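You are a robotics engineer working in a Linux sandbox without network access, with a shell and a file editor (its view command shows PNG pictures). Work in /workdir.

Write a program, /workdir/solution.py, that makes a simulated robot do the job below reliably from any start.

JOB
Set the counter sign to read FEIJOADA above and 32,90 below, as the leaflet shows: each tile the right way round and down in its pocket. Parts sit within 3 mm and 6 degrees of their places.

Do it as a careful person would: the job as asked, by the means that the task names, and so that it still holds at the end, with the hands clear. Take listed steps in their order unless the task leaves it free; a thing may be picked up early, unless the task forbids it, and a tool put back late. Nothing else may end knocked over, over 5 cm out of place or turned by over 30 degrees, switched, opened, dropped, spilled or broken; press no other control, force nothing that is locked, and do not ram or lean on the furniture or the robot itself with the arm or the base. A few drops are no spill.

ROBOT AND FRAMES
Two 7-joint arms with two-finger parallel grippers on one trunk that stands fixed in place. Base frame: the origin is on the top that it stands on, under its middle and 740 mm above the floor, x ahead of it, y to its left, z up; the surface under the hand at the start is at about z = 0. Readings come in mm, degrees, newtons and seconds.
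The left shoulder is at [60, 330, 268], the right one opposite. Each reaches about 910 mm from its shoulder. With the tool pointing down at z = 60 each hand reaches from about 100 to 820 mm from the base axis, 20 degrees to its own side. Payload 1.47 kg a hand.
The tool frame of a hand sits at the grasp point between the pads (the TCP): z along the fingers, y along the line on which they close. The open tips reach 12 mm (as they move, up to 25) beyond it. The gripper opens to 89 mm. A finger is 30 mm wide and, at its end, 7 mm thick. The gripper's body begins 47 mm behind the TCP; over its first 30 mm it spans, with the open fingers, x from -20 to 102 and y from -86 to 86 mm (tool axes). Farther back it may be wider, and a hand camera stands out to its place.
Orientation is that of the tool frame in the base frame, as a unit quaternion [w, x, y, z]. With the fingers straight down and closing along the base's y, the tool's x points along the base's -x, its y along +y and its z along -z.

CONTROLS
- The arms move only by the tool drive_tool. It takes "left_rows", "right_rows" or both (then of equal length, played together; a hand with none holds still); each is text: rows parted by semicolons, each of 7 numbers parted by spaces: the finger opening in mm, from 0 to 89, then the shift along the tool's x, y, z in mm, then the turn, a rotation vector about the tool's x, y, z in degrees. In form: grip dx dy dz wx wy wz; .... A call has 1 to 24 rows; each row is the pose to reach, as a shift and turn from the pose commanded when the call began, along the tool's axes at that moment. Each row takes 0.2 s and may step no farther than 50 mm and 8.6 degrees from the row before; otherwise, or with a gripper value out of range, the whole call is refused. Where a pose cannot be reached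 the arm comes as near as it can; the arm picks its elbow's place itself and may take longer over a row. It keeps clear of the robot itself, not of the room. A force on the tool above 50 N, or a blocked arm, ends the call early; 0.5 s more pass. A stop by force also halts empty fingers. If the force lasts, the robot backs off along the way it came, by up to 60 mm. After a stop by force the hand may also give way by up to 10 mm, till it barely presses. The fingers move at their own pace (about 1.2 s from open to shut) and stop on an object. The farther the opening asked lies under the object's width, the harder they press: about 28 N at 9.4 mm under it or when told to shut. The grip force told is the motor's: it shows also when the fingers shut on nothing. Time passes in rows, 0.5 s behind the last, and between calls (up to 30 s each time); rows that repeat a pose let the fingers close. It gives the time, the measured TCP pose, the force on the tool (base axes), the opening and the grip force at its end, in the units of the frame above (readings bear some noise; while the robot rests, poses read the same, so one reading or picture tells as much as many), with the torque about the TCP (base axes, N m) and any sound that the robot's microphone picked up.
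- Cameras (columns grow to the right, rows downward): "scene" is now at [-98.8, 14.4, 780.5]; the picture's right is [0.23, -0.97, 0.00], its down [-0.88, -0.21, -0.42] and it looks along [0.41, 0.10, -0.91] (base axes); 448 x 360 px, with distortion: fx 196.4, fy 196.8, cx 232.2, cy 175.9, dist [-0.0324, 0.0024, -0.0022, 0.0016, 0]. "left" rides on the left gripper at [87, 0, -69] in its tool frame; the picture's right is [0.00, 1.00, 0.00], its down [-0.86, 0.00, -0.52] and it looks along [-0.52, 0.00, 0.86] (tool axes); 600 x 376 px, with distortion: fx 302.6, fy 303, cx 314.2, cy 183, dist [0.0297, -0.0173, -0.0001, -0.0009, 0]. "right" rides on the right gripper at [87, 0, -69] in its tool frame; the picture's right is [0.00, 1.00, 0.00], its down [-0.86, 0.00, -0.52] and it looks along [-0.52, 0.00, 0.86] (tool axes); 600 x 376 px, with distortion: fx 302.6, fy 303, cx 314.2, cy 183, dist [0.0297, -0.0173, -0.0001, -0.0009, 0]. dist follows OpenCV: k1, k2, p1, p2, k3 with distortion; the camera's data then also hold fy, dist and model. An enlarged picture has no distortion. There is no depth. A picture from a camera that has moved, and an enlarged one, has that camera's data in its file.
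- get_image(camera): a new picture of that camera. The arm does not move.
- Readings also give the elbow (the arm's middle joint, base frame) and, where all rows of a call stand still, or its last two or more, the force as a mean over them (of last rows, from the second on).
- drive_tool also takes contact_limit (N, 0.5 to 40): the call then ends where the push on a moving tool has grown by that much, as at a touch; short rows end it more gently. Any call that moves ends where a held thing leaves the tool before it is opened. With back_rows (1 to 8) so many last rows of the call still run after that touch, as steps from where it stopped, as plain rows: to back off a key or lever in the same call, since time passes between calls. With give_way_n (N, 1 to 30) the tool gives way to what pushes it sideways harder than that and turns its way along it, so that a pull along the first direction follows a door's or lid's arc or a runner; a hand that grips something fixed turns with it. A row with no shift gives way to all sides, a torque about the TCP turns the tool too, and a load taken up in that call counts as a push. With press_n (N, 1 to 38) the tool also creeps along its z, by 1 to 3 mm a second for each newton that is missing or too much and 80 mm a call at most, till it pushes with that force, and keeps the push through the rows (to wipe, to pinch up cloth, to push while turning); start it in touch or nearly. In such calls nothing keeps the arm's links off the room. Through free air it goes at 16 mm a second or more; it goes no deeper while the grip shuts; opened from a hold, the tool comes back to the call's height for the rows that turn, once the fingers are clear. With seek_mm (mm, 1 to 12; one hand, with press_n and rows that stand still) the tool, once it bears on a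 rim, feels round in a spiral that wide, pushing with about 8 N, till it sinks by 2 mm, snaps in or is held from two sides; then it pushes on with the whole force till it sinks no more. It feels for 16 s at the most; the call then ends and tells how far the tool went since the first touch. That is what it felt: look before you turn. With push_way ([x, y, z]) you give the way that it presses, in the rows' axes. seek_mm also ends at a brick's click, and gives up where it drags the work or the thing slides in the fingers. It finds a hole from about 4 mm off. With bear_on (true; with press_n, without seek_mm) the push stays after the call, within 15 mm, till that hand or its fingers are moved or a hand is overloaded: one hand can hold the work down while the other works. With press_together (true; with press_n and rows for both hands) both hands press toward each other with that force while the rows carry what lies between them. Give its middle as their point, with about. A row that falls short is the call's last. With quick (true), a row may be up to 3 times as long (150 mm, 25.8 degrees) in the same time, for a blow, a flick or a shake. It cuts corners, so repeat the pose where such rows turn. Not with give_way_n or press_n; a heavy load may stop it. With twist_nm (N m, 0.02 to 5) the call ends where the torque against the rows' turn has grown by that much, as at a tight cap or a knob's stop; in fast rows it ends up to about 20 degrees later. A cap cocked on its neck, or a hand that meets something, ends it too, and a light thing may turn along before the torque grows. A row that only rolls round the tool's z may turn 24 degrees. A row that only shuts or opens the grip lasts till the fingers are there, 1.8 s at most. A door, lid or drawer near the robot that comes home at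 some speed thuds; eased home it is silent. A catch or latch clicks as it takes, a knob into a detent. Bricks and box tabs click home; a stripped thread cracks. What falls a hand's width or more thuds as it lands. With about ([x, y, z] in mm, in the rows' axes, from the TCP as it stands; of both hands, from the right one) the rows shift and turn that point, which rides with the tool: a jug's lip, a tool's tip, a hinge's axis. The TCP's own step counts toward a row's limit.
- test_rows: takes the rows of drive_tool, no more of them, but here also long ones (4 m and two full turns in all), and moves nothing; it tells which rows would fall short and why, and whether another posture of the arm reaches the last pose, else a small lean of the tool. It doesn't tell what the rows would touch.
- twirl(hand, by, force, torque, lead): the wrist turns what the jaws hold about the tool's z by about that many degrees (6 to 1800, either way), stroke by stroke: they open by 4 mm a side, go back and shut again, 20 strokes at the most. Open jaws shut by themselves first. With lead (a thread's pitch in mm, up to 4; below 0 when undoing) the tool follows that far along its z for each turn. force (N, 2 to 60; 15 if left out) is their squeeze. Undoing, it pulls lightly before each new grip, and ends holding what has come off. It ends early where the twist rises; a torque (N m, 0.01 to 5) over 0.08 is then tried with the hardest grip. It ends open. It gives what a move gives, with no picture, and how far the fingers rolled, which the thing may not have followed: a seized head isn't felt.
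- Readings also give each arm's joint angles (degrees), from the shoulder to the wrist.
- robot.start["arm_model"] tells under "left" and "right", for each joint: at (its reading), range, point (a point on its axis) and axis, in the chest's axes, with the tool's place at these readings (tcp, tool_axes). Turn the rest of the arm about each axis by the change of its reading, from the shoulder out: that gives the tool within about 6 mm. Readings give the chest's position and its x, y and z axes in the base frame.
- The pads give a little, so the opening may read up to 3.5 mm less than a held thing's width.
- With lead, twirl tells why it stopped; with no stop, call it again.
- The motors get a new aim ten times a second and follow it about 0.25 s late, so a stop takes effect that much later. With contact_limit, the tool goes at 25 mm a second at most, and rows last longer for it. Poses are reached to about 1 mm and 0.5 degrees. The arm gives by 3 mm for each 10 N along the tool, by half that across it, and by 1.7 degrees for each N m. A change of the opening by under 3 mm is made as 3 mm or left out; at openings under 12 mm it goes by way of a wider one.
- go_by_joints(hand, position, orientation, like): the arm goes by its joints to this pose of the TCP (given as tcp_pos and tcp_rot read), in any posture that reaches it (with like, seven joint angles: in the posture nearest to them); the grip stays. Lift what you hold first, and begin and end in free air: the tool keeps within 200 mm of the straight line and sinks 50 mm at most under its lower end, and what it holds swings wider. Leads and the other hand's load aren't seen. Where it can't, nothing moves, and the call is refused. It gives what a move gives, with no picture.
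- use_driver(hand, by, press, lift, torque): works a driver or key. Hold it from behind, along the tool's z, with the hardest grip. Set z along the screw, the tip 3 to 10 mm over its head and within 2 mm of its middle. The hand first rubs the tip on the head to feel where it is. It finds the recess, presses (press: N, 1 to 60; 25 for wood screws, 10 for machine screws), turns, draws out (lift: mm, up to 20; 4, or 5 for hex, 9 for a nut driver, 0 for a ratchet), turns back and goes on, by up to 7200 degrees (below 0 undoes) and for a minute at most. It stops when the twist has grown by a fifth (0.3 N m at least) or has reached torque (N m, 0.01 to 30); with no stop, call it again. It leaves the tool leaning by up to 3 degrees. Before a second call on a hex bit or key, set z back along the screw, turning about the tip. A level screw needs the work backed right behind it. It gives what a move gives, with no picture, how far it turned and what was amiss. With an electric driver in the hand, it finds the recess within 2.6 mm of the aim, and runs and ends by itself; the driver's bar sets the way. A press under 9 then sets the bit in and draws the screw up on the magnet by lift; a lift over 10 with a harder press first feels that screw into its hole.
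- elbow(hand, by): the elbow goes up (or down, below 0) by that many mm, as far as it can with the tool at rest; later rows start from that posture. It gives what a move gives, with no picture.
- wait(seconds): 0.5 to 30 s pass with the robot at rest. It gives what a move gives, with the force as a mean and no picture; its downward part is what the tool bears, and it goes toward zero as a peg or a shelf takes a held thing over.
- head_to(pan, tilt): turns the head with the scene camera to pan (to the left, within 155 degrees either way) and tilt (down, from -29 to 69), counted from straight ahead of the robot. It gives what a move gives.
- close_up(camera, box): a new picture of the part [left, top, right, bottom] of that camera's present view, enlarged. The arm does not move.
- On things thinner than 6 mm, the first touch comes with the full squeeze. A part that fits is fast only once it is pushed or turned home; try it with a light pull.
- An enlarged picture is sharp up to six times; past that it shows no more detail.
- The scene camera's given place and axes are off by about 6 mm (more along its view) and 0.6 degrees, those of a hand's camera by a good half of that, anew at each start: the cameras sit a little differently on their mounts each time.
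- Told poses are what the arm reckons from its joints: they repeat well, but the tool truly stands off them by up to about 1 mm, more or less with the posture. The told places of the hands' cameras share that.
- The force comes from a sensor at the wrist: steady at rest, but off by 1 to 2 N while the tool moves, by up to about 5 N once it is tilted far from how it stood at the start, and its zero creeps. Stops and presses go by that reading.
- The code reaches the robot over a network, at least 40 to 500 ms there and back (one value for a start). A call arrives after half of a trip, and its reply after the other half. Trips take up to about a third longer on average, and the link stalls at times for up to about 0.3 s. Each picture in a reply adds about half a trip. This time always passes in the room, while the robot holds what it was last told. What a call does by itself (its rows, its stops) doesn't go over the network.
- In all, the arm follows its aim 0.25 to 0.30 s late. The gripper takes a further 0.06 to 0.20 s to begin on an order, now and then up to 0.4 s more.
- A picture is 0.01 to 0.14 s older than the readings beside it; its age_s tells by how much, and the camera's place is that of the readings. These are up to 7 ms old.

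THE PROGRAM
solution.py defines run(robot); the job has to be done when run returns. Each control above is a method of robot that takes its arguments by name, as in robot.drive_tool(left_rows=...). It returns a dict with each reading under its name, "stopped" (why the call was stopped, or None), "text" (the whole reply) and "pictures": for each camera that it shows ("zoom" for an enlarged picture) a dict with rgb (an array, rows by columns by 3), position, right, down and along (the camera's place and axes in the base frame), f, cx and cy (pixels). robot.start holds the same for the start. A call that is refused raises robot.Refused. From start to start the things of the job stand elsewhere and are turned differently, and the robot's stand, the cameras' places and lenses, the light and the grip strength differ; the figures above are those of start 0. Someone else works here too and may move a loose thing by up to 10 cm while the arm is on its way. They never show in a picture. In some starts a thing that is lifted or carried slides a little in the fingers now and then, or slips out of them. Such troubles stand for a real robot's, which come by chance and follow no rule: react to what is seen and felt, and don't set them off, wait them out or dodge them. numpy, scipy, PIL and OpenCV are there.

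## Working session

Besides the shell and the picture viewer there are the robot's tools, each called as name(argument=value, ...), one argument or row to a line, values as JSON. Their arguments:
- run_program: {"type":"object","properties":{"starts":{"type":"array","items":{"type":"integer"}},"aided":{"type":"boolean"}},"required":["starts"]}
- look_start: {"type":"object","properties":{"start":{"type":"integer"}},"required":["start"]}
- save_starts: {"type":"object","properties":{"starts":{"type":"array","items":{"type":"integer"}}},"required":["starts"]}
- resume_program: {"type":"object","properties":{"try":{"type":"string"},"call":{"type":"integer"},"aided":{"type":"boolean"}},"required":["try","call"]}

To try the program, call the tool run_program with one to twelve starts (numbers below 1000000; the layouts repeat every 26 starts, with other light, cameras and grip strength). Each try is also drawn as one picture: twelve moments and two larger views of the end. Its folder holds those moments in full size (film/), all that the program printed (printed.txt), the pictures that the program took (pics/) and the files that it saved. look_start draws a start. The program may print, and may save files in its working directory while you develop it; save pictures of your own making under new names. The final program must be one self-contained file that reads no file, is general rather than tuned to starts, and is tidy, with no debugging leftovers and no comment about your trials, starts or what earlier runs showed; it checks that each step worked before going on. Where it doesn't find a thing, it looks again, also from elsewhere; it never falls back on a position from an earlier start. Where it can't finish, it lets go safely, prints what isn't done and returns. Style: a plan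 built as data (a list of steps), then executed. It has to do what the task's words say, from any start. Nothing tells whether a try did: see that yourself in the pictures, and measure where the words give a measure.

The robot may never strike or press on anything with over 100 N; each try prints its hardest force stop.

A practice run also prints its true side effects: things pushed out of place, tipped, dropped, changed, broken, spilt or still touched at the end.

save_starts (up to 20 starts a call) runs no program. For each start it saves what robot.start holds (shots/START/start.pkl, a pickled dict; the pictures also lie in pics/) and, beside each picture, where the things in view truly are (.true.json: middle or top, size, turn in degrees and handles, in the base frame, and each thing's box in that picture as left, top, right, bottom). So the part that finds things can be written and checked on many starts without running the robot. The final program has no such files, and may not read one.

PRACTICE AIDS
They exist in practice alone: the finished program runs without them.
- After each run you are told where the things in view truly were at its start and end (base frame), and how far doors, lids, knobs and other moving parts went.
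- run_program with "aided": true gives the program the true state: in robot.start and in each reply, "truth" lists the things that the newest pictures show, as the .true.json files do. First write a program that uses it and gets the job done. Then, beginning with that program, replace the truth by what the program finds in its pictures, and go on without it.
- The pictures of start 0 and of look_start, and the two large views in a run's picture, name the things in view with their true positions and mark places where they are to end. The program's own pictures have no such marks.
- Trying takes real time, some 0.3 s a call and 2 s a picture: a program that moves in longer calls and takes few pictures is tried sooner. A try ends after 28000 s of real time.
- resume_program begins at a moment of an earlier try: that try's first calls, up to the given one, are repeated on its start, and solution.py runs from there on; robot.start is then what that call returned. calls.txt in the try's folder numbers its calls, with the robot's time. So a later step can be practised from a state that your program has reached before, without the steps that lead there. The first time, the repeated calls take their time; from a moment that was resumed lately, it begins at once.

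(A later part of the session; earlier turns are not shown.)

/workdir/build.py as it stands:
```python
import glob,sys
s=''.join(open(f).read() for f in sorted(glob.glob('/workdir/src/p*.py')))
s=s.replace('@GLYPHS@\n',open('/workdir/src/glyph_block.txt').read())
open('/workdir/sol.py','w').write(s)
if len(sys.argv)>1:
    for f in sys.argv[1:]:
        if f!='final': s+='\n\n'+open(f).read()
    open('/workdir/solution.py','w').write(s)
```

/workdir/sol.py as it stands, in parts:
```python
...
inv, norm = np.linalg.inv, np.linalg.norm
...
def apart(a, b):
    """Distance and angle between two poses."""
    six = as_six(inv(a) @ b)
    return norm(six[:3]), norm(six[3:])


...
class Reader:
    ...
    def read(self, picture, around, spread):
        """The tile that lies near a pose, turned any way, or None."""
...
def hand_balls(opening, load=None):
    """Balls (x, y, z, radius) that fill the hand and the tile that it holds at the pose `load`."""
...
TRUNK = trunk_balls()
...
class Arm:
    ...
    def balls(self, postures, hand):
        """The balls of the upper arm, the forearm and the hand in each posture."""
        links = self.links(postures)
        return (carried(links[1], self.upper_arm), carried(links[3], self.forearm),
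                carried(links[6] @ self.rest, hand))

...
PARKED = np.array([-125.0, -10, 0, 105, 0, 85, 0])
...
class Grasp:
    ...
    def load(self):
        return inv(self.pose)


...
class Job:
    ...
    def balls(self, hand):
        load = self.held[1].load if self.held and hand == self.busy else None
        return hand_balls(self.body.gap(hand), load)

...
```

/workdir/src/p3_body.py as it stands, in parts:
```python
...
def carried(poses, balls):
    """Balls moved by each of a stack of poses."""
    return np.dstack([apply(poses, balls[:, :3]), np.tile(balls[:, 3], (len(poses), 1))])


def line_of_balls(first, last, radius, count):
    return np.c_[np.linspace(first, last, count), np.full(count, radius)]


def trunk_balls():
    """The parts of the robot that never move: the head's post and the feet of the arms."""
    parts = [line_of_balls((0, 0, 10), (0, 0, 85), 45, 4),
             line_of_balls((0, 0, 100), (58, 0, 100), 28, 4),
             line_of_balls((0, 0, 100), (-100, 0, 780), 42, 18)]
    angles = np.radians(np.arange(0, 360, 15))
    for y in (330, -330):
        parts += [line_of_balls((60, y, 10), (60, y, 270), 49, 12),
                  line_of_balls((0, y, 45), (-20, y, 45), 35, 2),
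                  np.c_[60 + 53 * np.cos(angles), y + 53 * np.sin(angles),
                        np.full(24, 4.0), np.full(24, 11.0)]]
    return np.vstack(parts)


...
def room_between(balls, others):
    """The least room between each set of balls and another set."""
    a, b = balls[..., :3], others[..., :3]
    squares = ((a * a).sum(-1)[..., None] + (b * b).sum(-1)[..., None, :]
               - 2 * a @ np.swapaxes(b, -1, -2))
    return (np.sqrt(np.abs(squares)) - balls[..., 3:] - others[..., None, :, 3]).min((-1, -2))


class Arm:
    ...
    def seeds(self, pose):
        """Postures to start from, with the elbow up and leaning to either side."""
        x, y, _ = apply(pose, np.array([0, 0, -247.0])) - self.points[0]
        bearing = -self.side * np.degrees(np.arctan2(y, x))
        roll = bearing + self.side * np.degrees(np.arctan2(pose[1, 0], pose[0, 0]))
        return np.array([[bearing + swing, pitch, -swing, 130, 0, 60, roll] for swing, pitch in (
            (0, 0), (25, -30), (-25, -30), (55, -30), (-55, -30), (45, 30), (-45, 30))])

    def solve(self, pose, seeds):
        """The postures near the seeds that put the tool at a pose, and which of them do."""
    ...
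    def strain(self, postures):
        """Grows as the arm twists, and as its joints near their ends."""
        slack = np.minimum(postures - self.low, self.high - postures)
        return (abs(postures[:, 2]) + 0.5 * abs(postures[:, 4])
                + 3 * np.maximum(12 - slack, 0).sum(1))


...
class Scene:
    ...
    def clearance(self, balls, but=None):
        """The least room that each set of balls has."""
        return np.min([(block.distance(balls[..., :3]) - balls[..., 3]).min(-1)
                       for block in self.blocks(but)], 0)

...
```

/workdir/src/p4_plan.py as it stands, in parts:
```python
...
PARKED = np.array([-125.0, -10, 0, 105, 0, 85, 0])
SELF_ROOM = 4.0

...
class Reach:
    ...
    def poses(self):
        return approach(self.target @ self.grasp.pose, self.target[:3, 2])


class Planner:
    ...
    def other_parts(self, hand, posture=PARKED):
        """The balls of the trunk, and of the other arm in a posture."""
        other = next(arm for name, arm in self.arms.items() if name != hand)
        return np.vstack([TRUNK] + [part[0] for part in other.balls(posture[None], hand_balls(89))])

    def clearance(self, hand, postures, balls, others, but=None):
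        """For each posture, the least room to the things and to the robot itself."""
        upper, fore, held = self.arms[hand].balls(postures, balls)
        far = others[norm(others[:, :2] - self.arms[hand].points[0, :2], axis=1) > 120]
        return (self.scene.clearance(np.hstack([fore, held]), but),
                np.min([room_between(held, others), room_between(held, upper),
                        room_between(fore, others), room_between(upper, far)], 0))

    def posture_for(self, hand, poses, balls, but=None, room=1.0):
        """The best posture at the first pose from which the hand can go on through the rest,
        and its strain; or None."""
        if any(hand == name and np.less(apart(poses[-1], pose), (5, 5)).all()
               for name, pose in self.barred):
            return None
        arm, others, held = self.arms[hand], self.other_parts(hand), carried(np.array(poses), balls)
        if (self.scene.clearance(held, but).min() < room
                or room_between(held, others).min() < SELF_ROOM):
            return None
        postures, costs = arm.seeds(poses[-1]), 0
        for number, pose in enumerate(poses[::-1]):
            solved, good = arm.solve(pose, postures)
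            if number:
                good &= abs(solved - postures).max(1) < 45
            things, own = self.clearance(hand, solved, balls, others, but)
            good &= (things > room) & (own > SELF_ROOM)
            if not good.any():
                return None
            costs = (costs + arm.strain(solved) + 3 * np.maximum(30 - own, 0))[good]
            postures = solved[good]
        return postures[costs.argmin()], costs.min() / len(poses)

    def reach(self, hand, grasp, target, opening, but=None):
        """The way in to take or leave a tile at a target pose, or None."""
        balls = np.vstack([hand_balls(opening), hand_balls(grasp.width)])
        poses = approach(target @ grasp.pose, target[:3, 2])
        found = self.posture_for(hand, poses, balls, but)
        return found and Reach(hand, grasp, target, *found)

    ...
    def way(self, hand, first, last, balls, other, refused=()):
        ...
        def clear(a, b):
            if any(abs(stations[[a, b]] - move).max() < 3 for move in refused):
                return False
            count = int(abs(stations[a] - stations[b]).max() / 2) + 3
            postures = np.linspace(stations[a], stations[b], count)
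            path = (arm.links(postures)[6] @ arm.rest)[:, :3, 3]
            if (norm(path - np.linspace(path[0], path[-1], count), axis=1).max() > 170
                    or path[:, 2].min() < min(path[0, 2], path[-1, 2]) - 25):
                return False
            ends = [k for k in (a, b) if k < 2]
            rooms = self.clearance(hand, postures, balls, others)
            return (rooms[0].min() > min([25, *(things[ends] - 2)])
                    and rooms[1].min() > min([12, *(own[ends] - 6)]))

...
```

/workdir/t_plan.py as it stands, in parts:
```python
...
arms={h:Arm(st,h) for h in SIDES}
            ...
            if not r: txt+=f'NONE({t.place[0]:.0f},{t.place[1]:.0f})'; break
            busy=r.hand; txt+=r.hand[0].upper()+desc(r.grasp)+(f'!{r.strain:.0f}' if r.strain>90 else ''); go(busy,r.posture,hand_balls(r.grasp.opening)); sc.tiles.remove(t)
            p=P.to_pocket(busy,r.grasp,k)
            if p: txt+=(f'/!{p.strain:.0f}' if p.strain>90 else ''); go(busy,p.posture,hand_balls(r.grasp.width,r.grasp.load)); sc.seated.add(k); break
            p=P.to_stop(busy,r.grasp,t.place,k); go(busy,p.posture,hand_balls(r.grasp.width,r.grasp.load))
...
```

```bash
cd /workdir; cat > t_sc.py <<'EOF'
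from t_plan import *
import re
np.set_printoptions(precision=0,suppress=True,linewidth=200)
D=pickle.load(open('runs/016_start16/data.pkl','rb'))
def pairs(d):
    a=arms[d['hand']]; o=arms['left' if d['hand']=='right' else 'right']
    u,f,h=[x[0] for x in a.balls(d['q'][None],hand_balls(d['gap']))]; ou,of,oh=[x[0] for x in o.balls(d['other'][None],hand_balls(89))]
    own=norm(TRUNK[:,:2]-a.points[0,:2],axis=1)<120; oth=norm(TRUNK[:,:2]-o.points[0,:2],axis=1)<120
    G={'base':TRUNK[own],'obase':TRUNK[oth],'post':TRUNK[~own&~oth],'oup':np.vstack([ou,of,oh]),'up':u}
    res=[]
    for n,A in (('h',h),('f',f),('u',u)):
        for m,B in G.items():
            if (n,m) in (('u','base'),('u','up'),('f','up')): continue
            dd=norm(A[:,None,:3]-B[:,:3],axis=2)-A[:,3:]-B[:,3]; i,j=np.unravel_index(dd.argmin(),dd.shape); res.append((round(dd.min()),f'{n}{i}-{m}{j}'))
    return sorted(res)
if __name__=='__main__':
  rows=[]
  for d in D:
    if d['text'] in ('OK',): continue
    m=re.search(r'row \d+: ([^;)]*)',d['text']); why='NOWAY' if d['text']=='NOWAY' else m.group(1)[-14:] if m else 'free'
    p=pairs(d); rows.append((d['kind'],why,p[0][1][:1]+p[0][1].split('-')[1].rstrip('0123456789'),p[0][0],p[:2],d['q'][1:6].round(),round(d.get('miss',[0])[0])))
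  for r in sorted(rows,key=lambda r:r[:4]): print(r[0],r[1],*[f'{b}:{a}' for a,b in r[4]],r[5],r[6])
EOF
python3 t_sc.py; python3 -c "
from sol import *
print([(i,*b.round().tolist()) for i,b in enumerate(hand_balls(50)) if i<23 or i>45])"
```

```text
other  the other arm h49-obase9:3 h49-oup0:21 [ 24.  10. 111.  38.  40.] 14
other  the other arm h49-obase9:3 h49-oup0:12 [34.  9. 93. 30. 58.] 12
other  the other arm h49-obase8:9 h49-oup0:26 [46.  7. 72.  9. 70.] 13
other  the other arm h51-obase8:10 h54-oup2:21 [ 27.   1. 105.  -0.  48.] 21
other  the other arm h51-obase8:12 h54-oup2:28 [ 24.   2. 108.  -1.  48.] 23
other  the other arm h49-obase6:12 f9-oup3:54 [ 43.  57.  97. -34.  77.] 17
other  the other arm h49-obase6:13 h54-oup2:15 [ 32.   1.  98. -19.  55.] 24
other  the other arm h51-obase9:14 h51-oup0:53 [ 29.  53. 119. -38.  33.] 27
other  the other arm h51-obase9:15 h54-oup3:28 [ 22.   2. 109.  -1.  49.] 30
other  the other arm h51-obase8:17 h51-oup0:34 [ 26.   4. 110.  13.  32.] 29
other  the other arm h23-obase8:18 h54-oup1:23 [ 31.   5. 103.  23.  64.] 30
other  the other arm h51-obase8:20 h51-oup0:29 [ 29.   2. 106.  15.  35.] 32
other  the other arm h47-obase9:22 h54-oup3:57 [ 28.  34. 109. -36.  57.] 27
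other  the other arm h47-obase9:31 h54-oup3:34 [ 23.   1. 109. -19.  54.] 42
other  the other arm h51-oup0:3 f9-oup2:24 [47.  3. 70. 14. 64.] 13
other  the other arm h54-oup1:6 h23-obase8:36 [37.  3. 88.  8. 81.] 26
other  the other arm h54-oup1:12 f9-oup2:22 [ 54.  28.  67. -25.  65.] 29
other  the other arm h54-oup1:12 h54-obase11:17 [ 29.   0. 102.  -6.  63.] 29
other  the other arm h54-oup2:13 h54-obase11:48 [ 34.  -8.  97. -32.  38.] 19
other  the other arm h54-oup1:13 h51-obase7:28 [34.  0. 98. -0. 49.] 26
other  the other arm h54-oup2:14 h20-obase6:47 [34.  2. 90. -2. 56.] 31
other  the other arm h54-oup2:14 h49-obase6:25 [ 27.   3. 100.  -4.  68.] 27
other  the other arm h54-oup2:18 h20-obase5:35 [44.  0. 79. -0. 58.] 16
other NOWAY f4-post17:31 h0-post3:84 [ 37. -46. 104.   4.  65.] 0
other NOWAY f9-post13:32 h20-obase5:56 [ 17.  -5. 127. -23.  33.] 0
other NOWAY h44-obase6:62 h54-oup3:79 [ 18.  -1. 116.   0.  46.] 0
other NOWAY h54-oup1:50 h44-obase5:64 [ 34.  -4. 102. -12.  32.] 0
other NOWAY h47-oup0:60 h44-obase5:62 [ 38.  -3. 101.  -9.  13.] 0
other e robot's body h49-obase7:3 h49-oup0:63 [ 19.   6. 117.  -3.  43.] 9
other e robot's body h44-obase5:11 f9-post14:69 [ 37.  55. 109. -50.  64.] 24
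other e robot's body h44-obase5:13 h54-oup1:31 [37.  4. 92. 18. 73.] 25
other e robot's body h44-obase6:14 f4-post17:53 [ 20.   5. 114.  18.  47.] 26
other e robot's body h44-obase6:14 h54-oup2:17 [ 26.   4. 102.  11.  62.] 23
other e robot's body h20-obase5:14 h54-oup2:34 [ 27.   4. 108.  -2.  45.] 21
other e robot's body h44-obase6:15 f4-post16:45 [ 20.  -0. 119. -20.  32.] 25
other e robot's body h44-obase6:17 h54-oup3:58 [ 32.  57. 114. -34.  52.] 26
other e robot's body h44-obase6:17 h47-oup0:46 [32.  5. 96. 24. 68.] 26
other e robot's body h51-obase8:18 h51-oup0:28 [34.  4. 98. 16. 41.] 31
other e robot's body h20-obase5:19 h23-oup0:52 [ 58.   4.  56.  21. 103.] 27
other e robot's body h20-obase5:19 f10-post11:76 [ 28.   9. 118.  75.  58.] 32
other e robot's body h34-obase2:21 f4-post16:78 [ 26.  11. 115.  38.  38.] 27
other e robot's body h44-obase5:21 h54-oup1:37 [ 33.  -1. 103.  -8.  30.] 35
other e robot's body h40-obase3:26 h49-oup0:74 [46.  7. 90. 50. 79.] 38
other e robot's body h0-obase2:29 f10-post12:36 [ 24.  10. 126.  21.   4.] 40
other e robot's body h24-obase3:30 h51-oup0:68 [ 24.   6. 111.  37.  44.] 38
other e robot's body h24-obase3:32 h51-oup0:43 [ 27.   9. 110.  35.  27.] 41
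other e robot's body h32-obase2:33 h49-oup0:74 [ 30.  13. 120. 101.  42.] 46
other free h49-oup0:-4 h49-obase8:15 [36. 12. 97. 33. 39.] 1
own NOWAY f7-base11:59 h44-base4:63 [-27. -29. 175. -58.  70.] 0
own NOWAY f7-base11:61 h20-base6:83 [-60. -43. 175. -41.  64.] 0
own NOWAY f10-base11:61 h47-up0:80 [-52.  47. 175.  44.  56.] 0
own NOWAY f7-base11:64 f0-post17:68 [-54.  46. 174.  43.  58.] 0
own NOWAY f7-base11:64 h49-base7:97 [-54. -46. 174. -43.  59.] 0
own NOWAY f7-base11:65 h49-base6:93 [-42.  49. 174.  62.  37.] 0
own NOWAY f10-base11:65 h53-up0:98 [-44.  50. 174.  45.  48.] 0
own NOWAY f7-base11:67 h51-up0:71 [-48.  50. 173.  47.  67.] 0
own NOWAY f10-base11:67 h23-up0:92 [-46.  49. 174.  45.  50.] 0
own NOWAY f10-base11:69 h53-up0:102 [-50.  47. 173.  60.  46.] 0
own NOWAY f7-base11:72 h54-up0:102 [-36.  51. 173.  63.  31.] 0
own NOWAY f7-base11:74 h54-post14:84 [-47.  49. 172.  81.  47.] 0
own NOWAY f0-post18:48 f7-base11:65 [-44.  50. 174.  45.  48.] 0
own NOWAY f1-post18:59 f10-base11:65 [-45.  49. 174.  45.  49.] 0
own NOWAY h20-post9:58 f10-base11:63 [-54.  46. 174.  43.  58.] 0
own e robot's body f7-base11:30 h49-base8:31 [-67.  25. 181.  25.  66.] 40
own e robot's body f7-base11:30 h20-base6:78 [-56.  24. 181.  24.  55.] 34
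own e robot's body f10-base11:54 h54-base11:110 [-30.  15. 176.  70.  25.] 59
own e robot's body f10-base11:55 h49-base6:89 [-38.  35. 176.  48.  30.] 60
own e robot's body f0-post14:-6 h49-base6:6 [-74. -55. 181. -55.  73.] 11
own e robot's body f1-post15:1 h49-base7:10 [-73. -37. 181. -38.  72.] 15
own e robot's body f0-post15:31 f10-base11:32 [-64. -72. 180. -67.  50.] 20
own e robot's body h49-base8:5 f1-post16:56 [-60. -44. 172. -34.  79.] 14
own e robot's body h49-base8:5 h49-up0:52 [-52. -31. 174. -22.  72.] 15
own e robot's body h49-base8:6 h49-up0:57 [-50. -32. 174. -23.  69.] 16
own e robot's body h49-base7:6 h49-up0:44 [-44.  36. 176.  26.  61.] 17
own e robot's body h49-base7:7 f10-base11:56 [-47. -33. 176. -24.  64.] 18
own e robot's body h49-base8:8 h49-up0:42 [-49.  18. 175.  10.  68.] 15
own e robot's body h49-base8:11 h49-up0:39 [-38. -30. 176.  -5.  66.] 16
own e robot's body h20-base5:13 h49-up0:34 [-34. -10. 178.  28.  70.] 18
own e robot's body h49-base7:13 f10-base11:28 [-65. -46. 181. -46.  64.] 26
own e robot's body h44-base5:17 f7-base11:52 [-35.   3. 176. -28.  76.] 22
own e robot's body h20-base5:17 h49-up0:18 [-28.  -8. 173.  21.  75.] 24
own e robot's body h44-base5:18 f7-base11:44 [-32.  10. 178. -30.  68.] 24
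own e robot's body h44-base7:18 f10-base11:28 [-96. -44. 181. -54. 107.] 12
own e robot's body h49-base7:18 f7-base11:28 [-59.  23. 181.  23.  58.] 30
own e robot's body h20-base5:18 f10-base11:28 [-101.  -64.  181.  -66.  115.] 4
own e robot's body h44-base6:19 f10-base11:27 [-86. -51. 181. -62. 111.] 10
own e robot's body h44-base6:20 f7-base11:45 [-50.   2. 178. -19.  76.] 24
own e robot's body h44-base6:22 f10-base11:38 [-50.   4. 179. -15.  73.] 29
own e robot's body h44-base5:23 f10-base11:35 [-60. -40. 180. -52.  85.] 34
own e robot's body h24-base3:23 f10-base11:50 [-45.   3. 177. -10.  74.] 37
own e robot's body h44-base6:24 f10-base11:42 [-49.   1. 178. -18.  74.] 34
own e robot's body h20-base5:24 f10-base11:75 [-23.   6. 172. -22.  72.] 29
own e robot's body h44-base4:25 h54-post11:49 [-19.   0. 172. -24.  69.] 36
own e robot's body h20-base4:26 h49-up0:77 [ -9. -41. 167.  28.  74.] 35
own e robot's body h0-base3:27 h51-up0:59 [-42.  -2. 174.   6.  76.] 35
own e robot's body h49-base8:27 f10-base11:56 [-41.   3. 176. -13.  72.] 36
own e robot's body h44-base4:29 h49-up0:34 [-20.  -4. 171.  23.  69.] 39
own e robot's body h24-base3:29 f10-base11:64 [-43.   4. 174.  -7.  75.] 37
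own e robot's body h32-base3:30 h49-up0:88 [-19.  -1. 166. -17.  76.] 36
own e robot's body h40-base4:30 h49-up0:67 [ -9. -38. 162.  18.  82.] 42
own e robot's body h0-base3:31 f7-base11:71 [-41.  -1. 173.  -5.  76.] 44
own e robot's body h10-base2:34 f7-base11:40 [-38.   2. 179. -15.  64.] 45
own e robot's body h0-base3:34 f7-base11:70 [-42.   0. 173. -10.  76.] 44
own e robot's body h0-base2:36 f10-base11:60 [-32.   0. 175.   3.  65.] 45
own e robot's body h8-post7:35 f7-base11:61 [-32.  20. 175.  75.  57.] 68
own e robot's body h49-up0:19 h20-base4:29 [ -4.  63. 164.  30.  77.] 14
own e robot's body h49-up0:21 h32-base3:26 [ 12.  60. 153.  -5.  81.] 19
own e robot's body h49-up0:26 h8-base3:36 [  9.  56. 157.  14.  76.] 31
own e robot's body h49-up0:28 h32-base3:30 [ 13.  56. 152.  -4.  80.] 23
own e robot's body u7-post14:-29 f0-post15:-21 [-78. -50. 181. -50.  77.] 25
own free f10-base11:27 h20-base6:28 [-112.  -68.  181.  -68.  111.] 1
own free f7-base11:29 h47-base8:43 [-90. -63. 181. -79. 132.] 0
own free h49-base7:16 f10-base11:28 [-104.  -72.  181.  -56.  105.] 1
own free h49-base13:18 h54-up0:52 [-30. -11. 172. 162. -10.] 0
own free h20-base6:21 f10-base11:27 [-115.  -52.  181.  -62.  126.] 1
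own free h51-base9:23 f10-base11:27 [-114.  -53.  181.  -53.  113.] 0
own free h20-base5:28 f7-base11:29 [-111.  -82.  181.  -68.  103.] 1
own free h49-up0:58 h49-base8:102 [  4.  58. 147.   1.  76.] 1
own t the shoulder f7-base11:27 h54-base11:81 [-75. -58. 181. -90. 107.] 26
own t the shoulder f10-base11:27 h20-base5:43 [-116.  -77.  181.  -76.  115.] 7
own t the shoulder f10-base11:27 h54-base11:81 [-81. -62. 181. -90.  78.] 28
own t the shoulder f7-base11:28 h49-base7:28 [-116.  -67.  181.  -80.  107.] 12
own t the shoulder f7-base11:29 h54-base11:83 [-84. -64. 181. -90.  98.] 29
own t the shoulder f7-base11:29 h49-base6:57 [-115.  -74.  181.  -90.  115.] 21
own t the shoulder f1-post16:2 f7-base11:28 [-62. -42. 181. -43.  61.] 29
own t the shoulder h49-base7:21 f10-base11:27 [-71. -45. 181. -46.  85.] 21
post NOWAY f5-post15:43 h49-obase13:56 [ 46.  55.  99. -46.  87.] 0
post NOWAY h44-post7:53 h49-base7:68 [-36.  31. 172.  27.  43.] 0
post free f10-post14:-2 h20-post7:-1 [ 15.  69. 136. -37.  51.] 1
post free f10-post13:3 h20-post6:10 [ 26.  64. 131. -15.  44.] 1
post free f10-post14:43 h49-post7:46 [  2.  75. 139.  -3.  41.] 1
post free h51-post10:-14 f9-post13:48 [-18.   5. 164.   3.  33.] 1
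post free h20-post9:-13 f9-post14:55 [-28.   0. 168. -18.  49.] 0
post free h54-post12:-10 f10-post12:11 [ 11.  -4. 137. -88.  34.] 1
post free h54-post14:-8 f9-post14:56 [-27.   8. 166. -12.  50.] 1
post free h20-post9:-8 f10-post13:68 [-28.  30. 167.  35.  51.] 1
post free h32-post7:-7 f10-post13:132 [ 16.   8. 124.  34.  74.] 0
post free h32-post7:-6 h54-oup0:73 [ 38.   4.  96.  22. 102.] 0
post free h49-post9:-6 f10-post13:2 [ 18.  68. 137. -49.  41.] 0
post free h42-post7:-5 f9-post12:118 [  2.   8. 152.  45.  60.] 1
post free h20-post7:-4 f7-base11:70 [-25.  10. 173. -17.  22.] 1
post free h13-post7:-3 f10-post14:93 [ -4.   4. 143.  17.  68.] 0
post free h49-post10:-3 f10-post14:21 [ -2.  13. 143.   1.  39.] 0
post free h43-post7:-1 f4-post17:33 [ 18. -24. 123.   0.  70.] 0
post free h49-post10:0 f9-post13:84 [ 10.   8. 132.  25.  60.] 0
post free h43-post7:1 f9-post13:41 [ -8.   1. 154.  25.  26.] 0
post free h19-post7:1 f9-post13:41 [-15.   7. 165.  85.  -1.] 1
post free h47-post11:1 f10-post14:68 [-30.   0. 165.  10.  58.] 0
post free h44-post7:4 f7-base11:76 [-30. -12. 172. -53.  42.] 1
post free h49-post7:14 f9-post13:72 [-22.   6. 169.   4.  33.] 1
[(0, -13.0, 28.0, 20.0, 4.0), (1, -13.0, 28.0, 13.0, 4.0), (2, -6.0, 28.0, 20.0, 4.0), (3, -6.0, 28.0, 13.0, 4.0), (4, 0.0, 28.0, 20.0, 4.0), (5, 0.0, 28.0, 13.0, 4.0), (6, 6.0, 28.0, 20.0, 4.0), (7, 6.0, 28.0, 13.0, 4.0), (8, 13.0, 28.0, 20.0, 4.0), (9, 13.0, 28.0, 13.0, 4.0), (10, -9.0, 32.0, 4.0, 7.0), (11, -9.0, 32.0, -7.0, 7.0), (12, -9.0, 32.0, -18.0, 7.0), (13, 0.0, 32.0, 4.0, 7.0), (14, 0.0, 32.0, -7.0, 7.0), (15, 0.0, 32.0, -18.0, 7.0), (16, 9.0, 32.0, 4.0, 7.0), (17, 9.0, 32.0, -7.0, 7.0), (18, 9.0, 32.0, -18.0, 7.0), (19, 0.0, 45.0, -35.0, 14.0), (20, 0.0, 60.0, -57.0, 16.0), (21, 0.0, 34.0, -68.0, 24.0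), (22, 0.0, 18.0, -100.0, 40.0), (46, 0.0, -18.0, -100.0, 40.0), (47, 0.0, -18.0, -135.0, 40.0), (48, 0.0, 0.0, -68.0, 24.0), (49, 93.0, 0.0, -86.0, 30.0), (50, 62.0, 0.0, -108.0, 20.0), (51, -44.0, 0.0, -105.0, 24.0), (52, 0.0, 0.0, -175.0, 42.0), (53, 0.0, 0.0, -215.0, 42.0), (54, 0.0, 0.0, -255.0, 44.0)]
```

```bash
cd /workdir; cat > t_sc2.py <<'EOF'
from t_sc import *
import glob
def allp(hand,q,gap=50):
    d=dict(hand=hand,q=q,gap=gap,other=PARKED); a=arms[hand]
    u,f,h=[x[0] for x in a.balls(q[None],hand_balls(gap))]
    dd=norm(f[5:,None,:3]-u[:4,:3],axis=2)-f[5:,3:]-u[:4,3]; i,j=np.unravel_index(dd.argmin(),dd.shape)
    return pairs(d)[:2],(round(dd.min()),i+5,j)
txt=open('runs/016_start16/printed.txt').read()
seen=set()
for m in re.finditer(r'refused: [^\[]*\[([^\]]*)\] \[([^\]]*)\]',txt):
    a,b=[np.array(g.split(),float) for g in m.groups()]
    if tuple(b) in seen: continue
    seen.add(tuple(b))
    hand=[d['hand'] for d in D if d['text']=='NOWAY' and abs(d['q']-b).max()<1]
    if hand: print('REF',hand[0],b,allp(hand[0],b))
print()
ok=[(allp(d['hand'],d['q'])[1],d['q']) for d in D if d['text']=='OK']
for r in sorted(ok,key=lambda r:r[0])[:14]: print('OK',*r)
print()
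for d in D:
    if d['text'] not in('OK','NOWAY') and d['kind']=='own' and allp(d['hand'],d['q'])[1][0]<35: print(d['q'],allp(d['hand'],d['q']),round(d['miss'][0]))
print([ (d['hand'],d['q']) for d in D if d['text']=='NOWAY' and tuple(d['q'].round()) not in seen])
print(arms['left'].points, arms['left'].at, arms['left'].upper_arm, arms['left'].forearm,st['arm_model']['left']['range'])
EOF
python3 t_sc2.py
```

```text
REF left [-51. -44.  50. 174.  45.  48.  43.] ([(49, 'f0-post18'), (65, 'f7-base11')], (14, np.int64(5), np.int64(2)))
REF left [-110.  -48.   50.  173.   47.   67.    5.] ([(70, 'f7-base11'), (72, 'h51-up0')], (17, np.int64(5), np.int64(2)))
REF left [-32. -54.  46. 174.  43.  58. 112.] ([(65, 'f7-base11'), (69, 'f0-post17')], (17, np.int64(5), np.int64(2)))
REF left [ 97. -47.  49. 172.  81.  47.  88.] ([(75, 'f7-base11'), (85, 'h54-post14')], (21, np.int64(5), np.int64(2)))
REF left [-130.  -42.   49.  174.   62.   37.  118.] ([(65, 'f7-base11'), (93, 'h49-base6')], (15, np.int64(5), np.int64(2)))
REF right [112. -44.  50. 174.  45.  48. -18.] ([(64, 'f10-base11'), (97, 'h53-up0')], (11, np.int64(10), np.int64(0)))
REF right [-40. -45.  49. 174.  45.  49.  36.] ([(59, 'f1-post18'), (64, 'f10-base11')], (12, np.int64(10), np.int64(0)))
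REF right [-100.  -52.   47.  175.   44.   56. -112.] ([(59, 'f10-base11'), (80, 'h47-up0')], (9, np.int64(10), np.int64(0)))
REF right [ 18. -50.  47. 173.  60.  46. -61.] ([(69, 'f10-base11'), (102, 'h53-up0')], (18, np.int64(10), np.int64(0)))
REF right [ 94. -54.  46. 174.  43.  58. -57.] ([(60, 'h20-post9'), (64, 'f10-base11')], (14, np.int64(10), np.int64(0)))
REF right [ -5. -46.  49. 174.  45.  50. 100.] ([(64, 'f10-base11'), (92, 'h23-up0')], (12, np.int64(10), np.int64(0)))

OK (14, np.int64(10), np.int64(0)) [  60.  -48.   24.  179.   33.   62. -152.]
OK (20, np.int64(5), np.int64(2)) [-132.  -50.   39.  175.   36.   53. -150.]
OK (22, np.int64(5), np.int64(2)) [-148.  -43.   40.  174.   36.   47.  124.]
OK (22, np.int64(5), np.int64(2)) [-135.  -58.   37.  175.   36.   62.  121.]
OK (25, np.int64(10), np.int64(0)) [-152.  -34.   35.  174.   48.   28.  131.]
OK (34, np.int64(5), np.int64(2)) [-139.  -42.   26.  174.   24.   47.  -71.]
OK (37, np.int64(10), np.int64(0)) [122. -42.  20. 174.  19.  47. 154.]
OK (40, np.int64(5), np.int64(2)) [  31.  -32.   21.  174.   75.   57. -134.]
OK (44, np.int64(10), np.int64(0)) [126. -46.   4. 177. -10.  59. -44.]
OK (45, np.int64(5), np.int64(2)) [-68. -29.  40. 167.  21.  54. 159.]
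OK (47, np.int64(5), np.int64(2)) [-61. -26.  15. 174.  71.  24.  79.]
OK (48, np.int64(5), np.int64(2)) [-141.  -20.   22.  171.  104.    2.   86.]
OK (50, np.int64(5), np.int64(2)) [-146.  -24.   12.  174.   41.   24.  -81.]
OK (51, np.int64(5), np.int64(2)) [ -36.  -33.   10.  174.   30.   45. -121.]

[-123.  -67.   25.  181.   25.   66.  129.] ([(30, 'f7-base11'), (31, 'h49-base8')], (13, np.int64(9), np.int64(0))) 40
[-134.  -56.   24.  181.   24.   55.  -70.] ([(30, 'f7-base11'), (78, 'h23-up0')], (14, np.int64(9), np.int64(0))) 34
[124. -50.   4. 179. -15.  73. -33.] ([(24, 'h44-base6'), (38, 'f10-base11')], (32, np.int64(10), np.int64(0))) 29
[122. -59.  23. 181.  23.  58. 151.] ([(18, 'h49-base7'), (28, 'f7-base11')], (4, np.int64(10), np.int64(0))) 30
[-150.  -38.   35.  176.   48.   30.  132.] ([(55, 'f10-base11'), (89, 'h49-base6')], (16, np.int64(10), np.int64(0))) 60
[-59. -44.  36. 176.  26.  61. 156.] ([(6, 'h49-base7'), (44, 'h49-up0')], (13, np.int64(10), np.int64(0))) 17
[('left', array([155.,  37., -46., 104.,   4.,  65., -57.])), ('left', array([-67., -27., -29., 175., -58.,  70., 157.])), ('left', array([  79.,   34.,   -4.,  102.,  -12.,   32., -136.])), ('left', array([  79.,   18.,   -1.,  116.,    0.,   46., -154.])), ('left', array([ 51., -36.,  31., 172.,  27.,  43., 155.])), ('left', array([-18., -60., -43., 175., -41.,  64., -68.])), ('left', array([ 13., -54., -46., 174., -43.,  59., 157.])), ('left', array([112., -36.,  51., 173.,  63.,  31., -55.])), ('left', array([ 89.,  17.,  -5., 127., -23.,  33.,  85.])), ('left', array([  76.,   38.,   -3.,  101.,   -9.,   13., -163.])), ('left', array([ 58.,  46.,  55.,  99., -46.,  87.,  -5.]))]
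[[ 60. 330. 268.]
 [ 60. 330. 268.]
 [  4. 396. 548.]
 [ 44. 366. 563.]
 [320. 149. 546.]
 [320. 149. 546.]
 [379. 101. 449.]] [  49.  -17.  -12.  122.   -4.   75. -141.] [[ 11. 288. 268.  54.]
 [  5. 302. 316.  54.]
 [ -1. 317. 363.  54.]
 [ 10. 342. 402.  48.]
 [  9. 355. 438.  48.]
 [  7. 369. 475.  48.]
 [  6. 382. 511.  48.]
 [  4. 396. 548.  48.]] [[ 27. 344. 565.  58.]
 [ 61. 388. 561.  58.]
 [111. 315. 580.  52.]
 [144. 289. 588.  52.]
 [177. 264. 597.  52.]
 [213. 235. 584.  46.]
 [249. 206. 572.  46.]
 [284. 177. 559.  46.]
 [320. 149. 546.  46.]
 [301. 125. 546.  46.]
 [339. 172. 546.  46.]] [[-175.0, 175.0], [-116.0, 118.0], [-175.0, 175.0], [-3.0, 181.0], [-175.0, 175.0], [-95.0, 178.0], [-175.0, 175.0]]
```

```bash
cd /workdir; cat > t_sc3.py <<'EOF'
from t_sc import *
S=[]
for d in D:
    if d['text']=='NOWAY' or d['kind']=='post': continue
    a=arms[d['hand']]; o=arms['left' if d['hand']=='right' else 'right']
    m=re.search(r'row \d+: ([^;)]*)',d['text']); bound=bool(m) and 'meet' in m.group(1)
    if d['q'][3]>180 or (m and not bound): continue
    u,f,h=[x[0] for x in a.balls(d['q'][None],hand_balls(d['gap']))]; ou=o.balls(d['other'][None],hand_balls(89))[0][0]
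    base=TRUNK[(abs(TRUNK[:,1])>200)]
    dist=lambda A,B: norm(A[:,None,:3]-B[:,:3],axis=2)-A[:,3:]-B[:,3]
    S.append((bound,dist(h,base),dist(h,ou),dist(h,u),dist(f[5:],u[:4]).min(),base[:,2],d))
grp=np.array(([0]*19+[1,1,2,2,2])*2+[2,3,3,4,5,5,5])
def room(p,s):
    pad=p[:6][grp][:,None]
    return min((s[1]-pad-p[6]*np.clip((200-s[5])/150,0,1)).min(),(s[2]-pad-p[7]).min(),(s[3]-pad-p[8]).min(),s[4]-p[9])
def res(p): 
    r=np.array([room(p,s) if s[0] else min(room(p,s),0) for s in S]); return np.r_[r,0.05*(p-p0)]
p0=np.array([20,18,20,8,15,15,10,0,0,15.])
p=least_squares(res,p0,loss='soft_l1',f_scale=3).x; print('tips links body cam back wrist | cone other own fore',p)
for P in (p,np.array([15,15,15,5,15,15,15,0,0,15.]),np.array([16,16,16,6,16,16,14,0,0,16.])):
  r=np.array([room(P,s) for s in S if s[0]]); print(np.sort(r))
  print(np.sort([room(P,s) for s in S if not s[0]])[:8])
EOF
python3 t_sc3.py
```

```text
tips links body cam back wrist | cone other own fore [24. 14. 22.  5. 12. 20.  8. -7.  0. 21.]
[-10.  -8.  -7.  -7.  -7.  -6.  -6.  -5.  -5.  -5.  -4.  -4.  -4.  -4.  -4.  -3.  -3.  -3.  -2.  -2.  -2.  -2.  -2.  -2.  -2.  -2.  -1.  -1.  -1.  -1.  -1.  -1.  -1.  -0.  -0.  -0.  -0.  -0.   0.
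   0.   0.   0.   1.   1.   1.   1.   1.   1.   1.   1.   1.   1.   2.   2.   2.   2.   2.   2.   3.   3.   3.   3.   3.   3.   4.   4.   4.   5.   5.   5.   5.   7.   7.   7.   9.  10.  15.  18.]
[-2. -1. -1.  1.  1.  4. 13. 16.]
[-12. -11.  -9.  -9.  -9.  -8.  -8.  -7.  -7.  -6.  -5.  -5.  -5.  -5.  -5.  -5.  -5.  -4.  -3.  -3.  -3.  -3.  -3.  -3.  -3.  -2.  -2.  -2.  -2.  -2.  -2.  -2.  -1.  -1.  -1.  -1.  -1.  -0.  -0.
  -0.  -0.  -0.  -0.  -0.   0.   0.   0.   0.   1.   1.   1.   1.   1.   1.   1.   2.   2.   2.   3.   3.   3.   3.   3.   4.   4.   4.   4.   4.   5.   5.   5.   5.   7.   7.   7.  16.  21.  24.]
[-9. -2.  5.  7.  7. 10. 19. 22.]
[-13. -12. -10. -10.  -9.  -9.  -9.  -8.  -7.  -7.  -6.  -6.  -6.  -5.  -5.  -5.  -5.  -4.  -4.  -4.  -4.  -4.  -3.  -3.  -3.  -3.  -3.  -3.  -3.  -3.  -2.  -2.  -2.  -2.  -2.  -2.  -1.  -1.  -1.
  -1.  -1.  -1.  -0.  -0.  -0.  -0.  -0.  -0.  -0.   0.   0.   0.   0.   1.   1.   1.   1.   1.   2.   2.   3.   3.   3.   3.   3.   4.   4.   4.   4.   5.   5.   5.   7.   7.   7.  15.  20.  23.]
[-10.  -2.   4.   6.   6.   9.  18.  21.]
```

```bash
cd /workdir; python3 - <<'EOF'
def sub(path, old, new):
    s=open(path).read(); assert s.count(old)==1,(path,old,s.count(old)); open(path,'w').write(s.replace(old,new))
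sub('src/p3_body.py','''def line_of_balls(first, last, radius, count):
    return np.c_[np.linspace(first, last, count), np.full(count, radius)]
''','''def line_of_balls(first, last, radius, count):
    return np.c_[np.linspace(first, last, count), np.zeros(count) + radius]
''')
sub('src/p3_body.py','''    parts = [line_of_balls((0, 0, 10), (0, 0, 85), 45, 4),
             line_of_balls((0, 0, 100), (58, 0, 100), 28, 4),
             line_of_balls((0, 0, 100), (-100, 0, 780), 42, 18)]
    angles = np.radians(np.arange(0, 360, 15))
    for y in (330, -330):
        parts += [line_of_balls((60, y, 10), (60, y, 270), 49, 12),
                  line_of_balls((0, y, 45), (-20, y, 45), 35, 2),
                  np.c_[60 + 53 * np.cos(angles), y + 53 * np.sin(angles),
                        np.full(24, 4.0), np.full(24, 11.0)]]
''','''    parts = [line_of_balls((0, 0, 10), (0, 0, 85), 36, 4),
             line_of_balls((0, 0, 100), (58, 0, 100), 20, 4),
             line_of_balls((0, 0, 100), (-100, 0, 780), 32, 22)]
    for y in (330, -330):
        radii = np.interp(np.linspace(10, 270, 12), (50, 200), (63, 49))
        parts += [line_of_balls((60, y, 10), (60, y, 270), radii, 12),
                  line_of_balls((0, y, 45), (-20, y, 45), 35, 2)]
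''')
P='src/p4_plan.py'
sub(P,'SELF_ROOM = 4.0','LEAST_ROOM, GOOD_ROOM = 10.0, 26.0      # between the parts of the robot itself')
s=open(P).read()
a=s.index('    def clearance(self, hand, postures'); b=s.index('    def reach(self')
s=s[:a]+'''    def clearance(self, hand, postures, balls, others, but=None):
        """For each posture, the least room to the things and to the robot itself."""
        upper, fore, held = self.arms[hand].balls(postures, balls)
        things = self.scene.clearance(np.hstack([fore, held]), but)
        far = others[norm(others[:, :2] - self.arms[hand].points[0, :2], axis=1) > 120]
        held[:, balls[:, 0] > 80, 3] -= 10      # the camera may come nearer than the rest
        return things, np.min([room_between(held, others), room_between(held, upper),
                               room_between(fore, others), room_between(upper, far),
                               room_between(fore[:, 5:], upper[:, :4])], 0)

    def posture_for(self, hand, poses, balls, but=None, room=1.0):
        """The best posture at the first pose from which the hand can go on through the rest,
        and its strain; or None."""
        if any(hand == name and np.less(apart(poses[-1], pose), (5, 5)).all()
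               for name, pose in self.barred):
            return None
        arm, others, held = self.arms[hand], self.other_parts(hand), carried(np.array(poses), balls)
        if self.scene.clearance(held, but).min() < room or room_between(held, others).min() < 0:
            return None
        postures, costs, tight = arm.seeds(poses[-1]), 0, 0
        for number, pose in enumerate(poses[::-1]):
            solved, good = arm.solve(pose, postures)
            if number:
                good &= abs(solved - postures).max(1) < 45
            things, own = self.clearance(hand, solved, balls, others, but)
            good &= (things > room) & (own > LEAST_ROOM)
            if not good.any():
                return None
            postures, costs = solved[good], (costs + arm.strain(solved) / len(poses))[good]
            tight = np.maximum(tight, GOOD_ROOM - own)[good]
        costs += 50 * tight
        return postures[costs.argmin()], costs.min()

'''+s[b:]
s=s.replace("and rooms[1].min() > min([12, *(own[ends] - 6)]))","and rooms[1].min() > min([GOOD_ROOM + 6, *(own[ends] - 3)]))")
open(P,'w').write(s)
EOF
python3 build.py; sed -i 's/if r.strain>90/if r.strain>120/; s/if p.strain>90/if p.strain>120/' t_plan.py; (python3 t_plan.py 0 1 2 5 6 8 9 > view/a.txt &  python3 t_plan.py 12 14 15 20 21 23 24 25 > view/b.txt; wait); cat view/a.txt view/b.txt
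```

```text
0 F:R E:Rl15c19 I:L J:R O:L A:Ll45c79s>(370,-260)L D:R A:Ll-28c149s!811>(410,460)L 3:Ll30c45s>(410,460)L 2:Rl15c47 9:NONE(101,-251) 0:L 13.3s legs 1.5 3
1 F:L E:L I:L J:L O:L A:L D:L A:L 3:Ll-28c97s>(130,610)Ll-28c97 2:Rl15c19 9:Rl30c97 0:L 9.4s legs 1.3 3
2 F:R E:L I:L J:L O:L A:Ll-15c101s!477>(130,-20)Rl30c45 D:L A:Ll-15c77 3:Ll-28c97s>(130,20)Rl-15c49 2:R 9:R 0:L 10.5s legs 1.4 3
5 F:Ll15c19 E:Rl30c45>(130,20)Ll30c45 I:Ll30c45 J:Ll30c45 O:Rl15c19 A:Ll15c19 D:R A:Rl15c19 3:Ll-28c149s>(130,620)L>(130,620)L>(130,620) 2:Ll45c79 9:Rl30c45 0:Ll15c19 32.7s legs 1.5 3
6 F:Rl15c19 E:Ll15c47 I:L J:Rl15c19 O:R A:Rl-15c77!686 D:Rl15c19 A:Rl-28c125s>(330,-440)R 3:Rl30c73 2:R 9:Ll15c47 0:L 10.5s legs 1.6 3
8 F:R E:L I:L J:Rl15c221 O:R A:Ll30c97 D:L A:Ll-28c149s!578>(130,-40)Ll-15c49 3:L 2:R 9:L 0:L 8.7s legs 1.5 3
9 F:R E:Rl-28c97s>(450,-500)R I:L J:L O:R A:Ll0c30!198 D:R A:Rl60c120/!121 3:Ll-15c101!147 2:R 9:Rl15c19s>(330,-460)R 0:L 14.1s legs 1.5 2
12 F:L E:Ll15c19 I:L J:L O:L A:Rl-15c49 D:R A:R 3:Ll-28c149s!483>(130,10)Ll-15c49 2:L 9:L 0:L 6.5s legs 1.4 3
14 F:L E:Ll45c131!367 I:L J:L O:L A:L D:L A:L 3:Ll30c97/!354 2:Rl15c19 9:R 0:L 8.6s legs 1.5 3
15 F:R E:L I:L J:L O:L A:Rl15c19 D:L A:Ll-28c125!371 3:R 2:Rs>(370,-230)R 9:Ll-15c101!489 0:L 8.0s legs 1.7 3
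20 F:Ll-15c49s>(450,-20)Ll15c19 NOWAY NOWAY E:Ll-28c97s>(330,20)Ll15c47 I:Ll30c45 J:Ll45c79 O:Rl15c19 A:Ll15c19 D:R A:R 3:Ll-28c149!122>(130,620)L>(130,620)L>(130,620) 2:Ll45c79 9:Rl-15c49s>(130,20)Rl30c45 0:Ll15c19 39.4s legs 1.5 3
21 F:L E:Rl15c19 I:L J:L O:L A:L D:L A:Ll15c19 3:Ll-28c97 2:Rl15c19 9:Rl15c71!141 0:L 7.2s legs 1.2 2
23 F:L E:Ll-15c49 I:Ll-15c49 J:L O:L A:Ll15c19 D:R A:Rl-28c125!145 3:Rl-15c101s>(130,20)Rl-15c49 2:R 9:R 0:L 7.5s legs 1.4 3
24 F:R E:R I:L J:L O:L A:Ll-15c49 D:L A:Ll45c79s>(130,-20)Ll30c45 3:Ll-28c149s!248>(130,20)Ll-15c49 2:L 9:L 0:L 8.8s legs 1.3 2
25 F:Rl30c45 E:Rl15c19 I:Ll15c19 J:Ls>(410,600)Ll15c19 O:R A:L!422 D:L A:L 3:Ll15c19>(330,640)Ll30c45 2:R 9:L 0:L 12.9s legs 1.5 3
```

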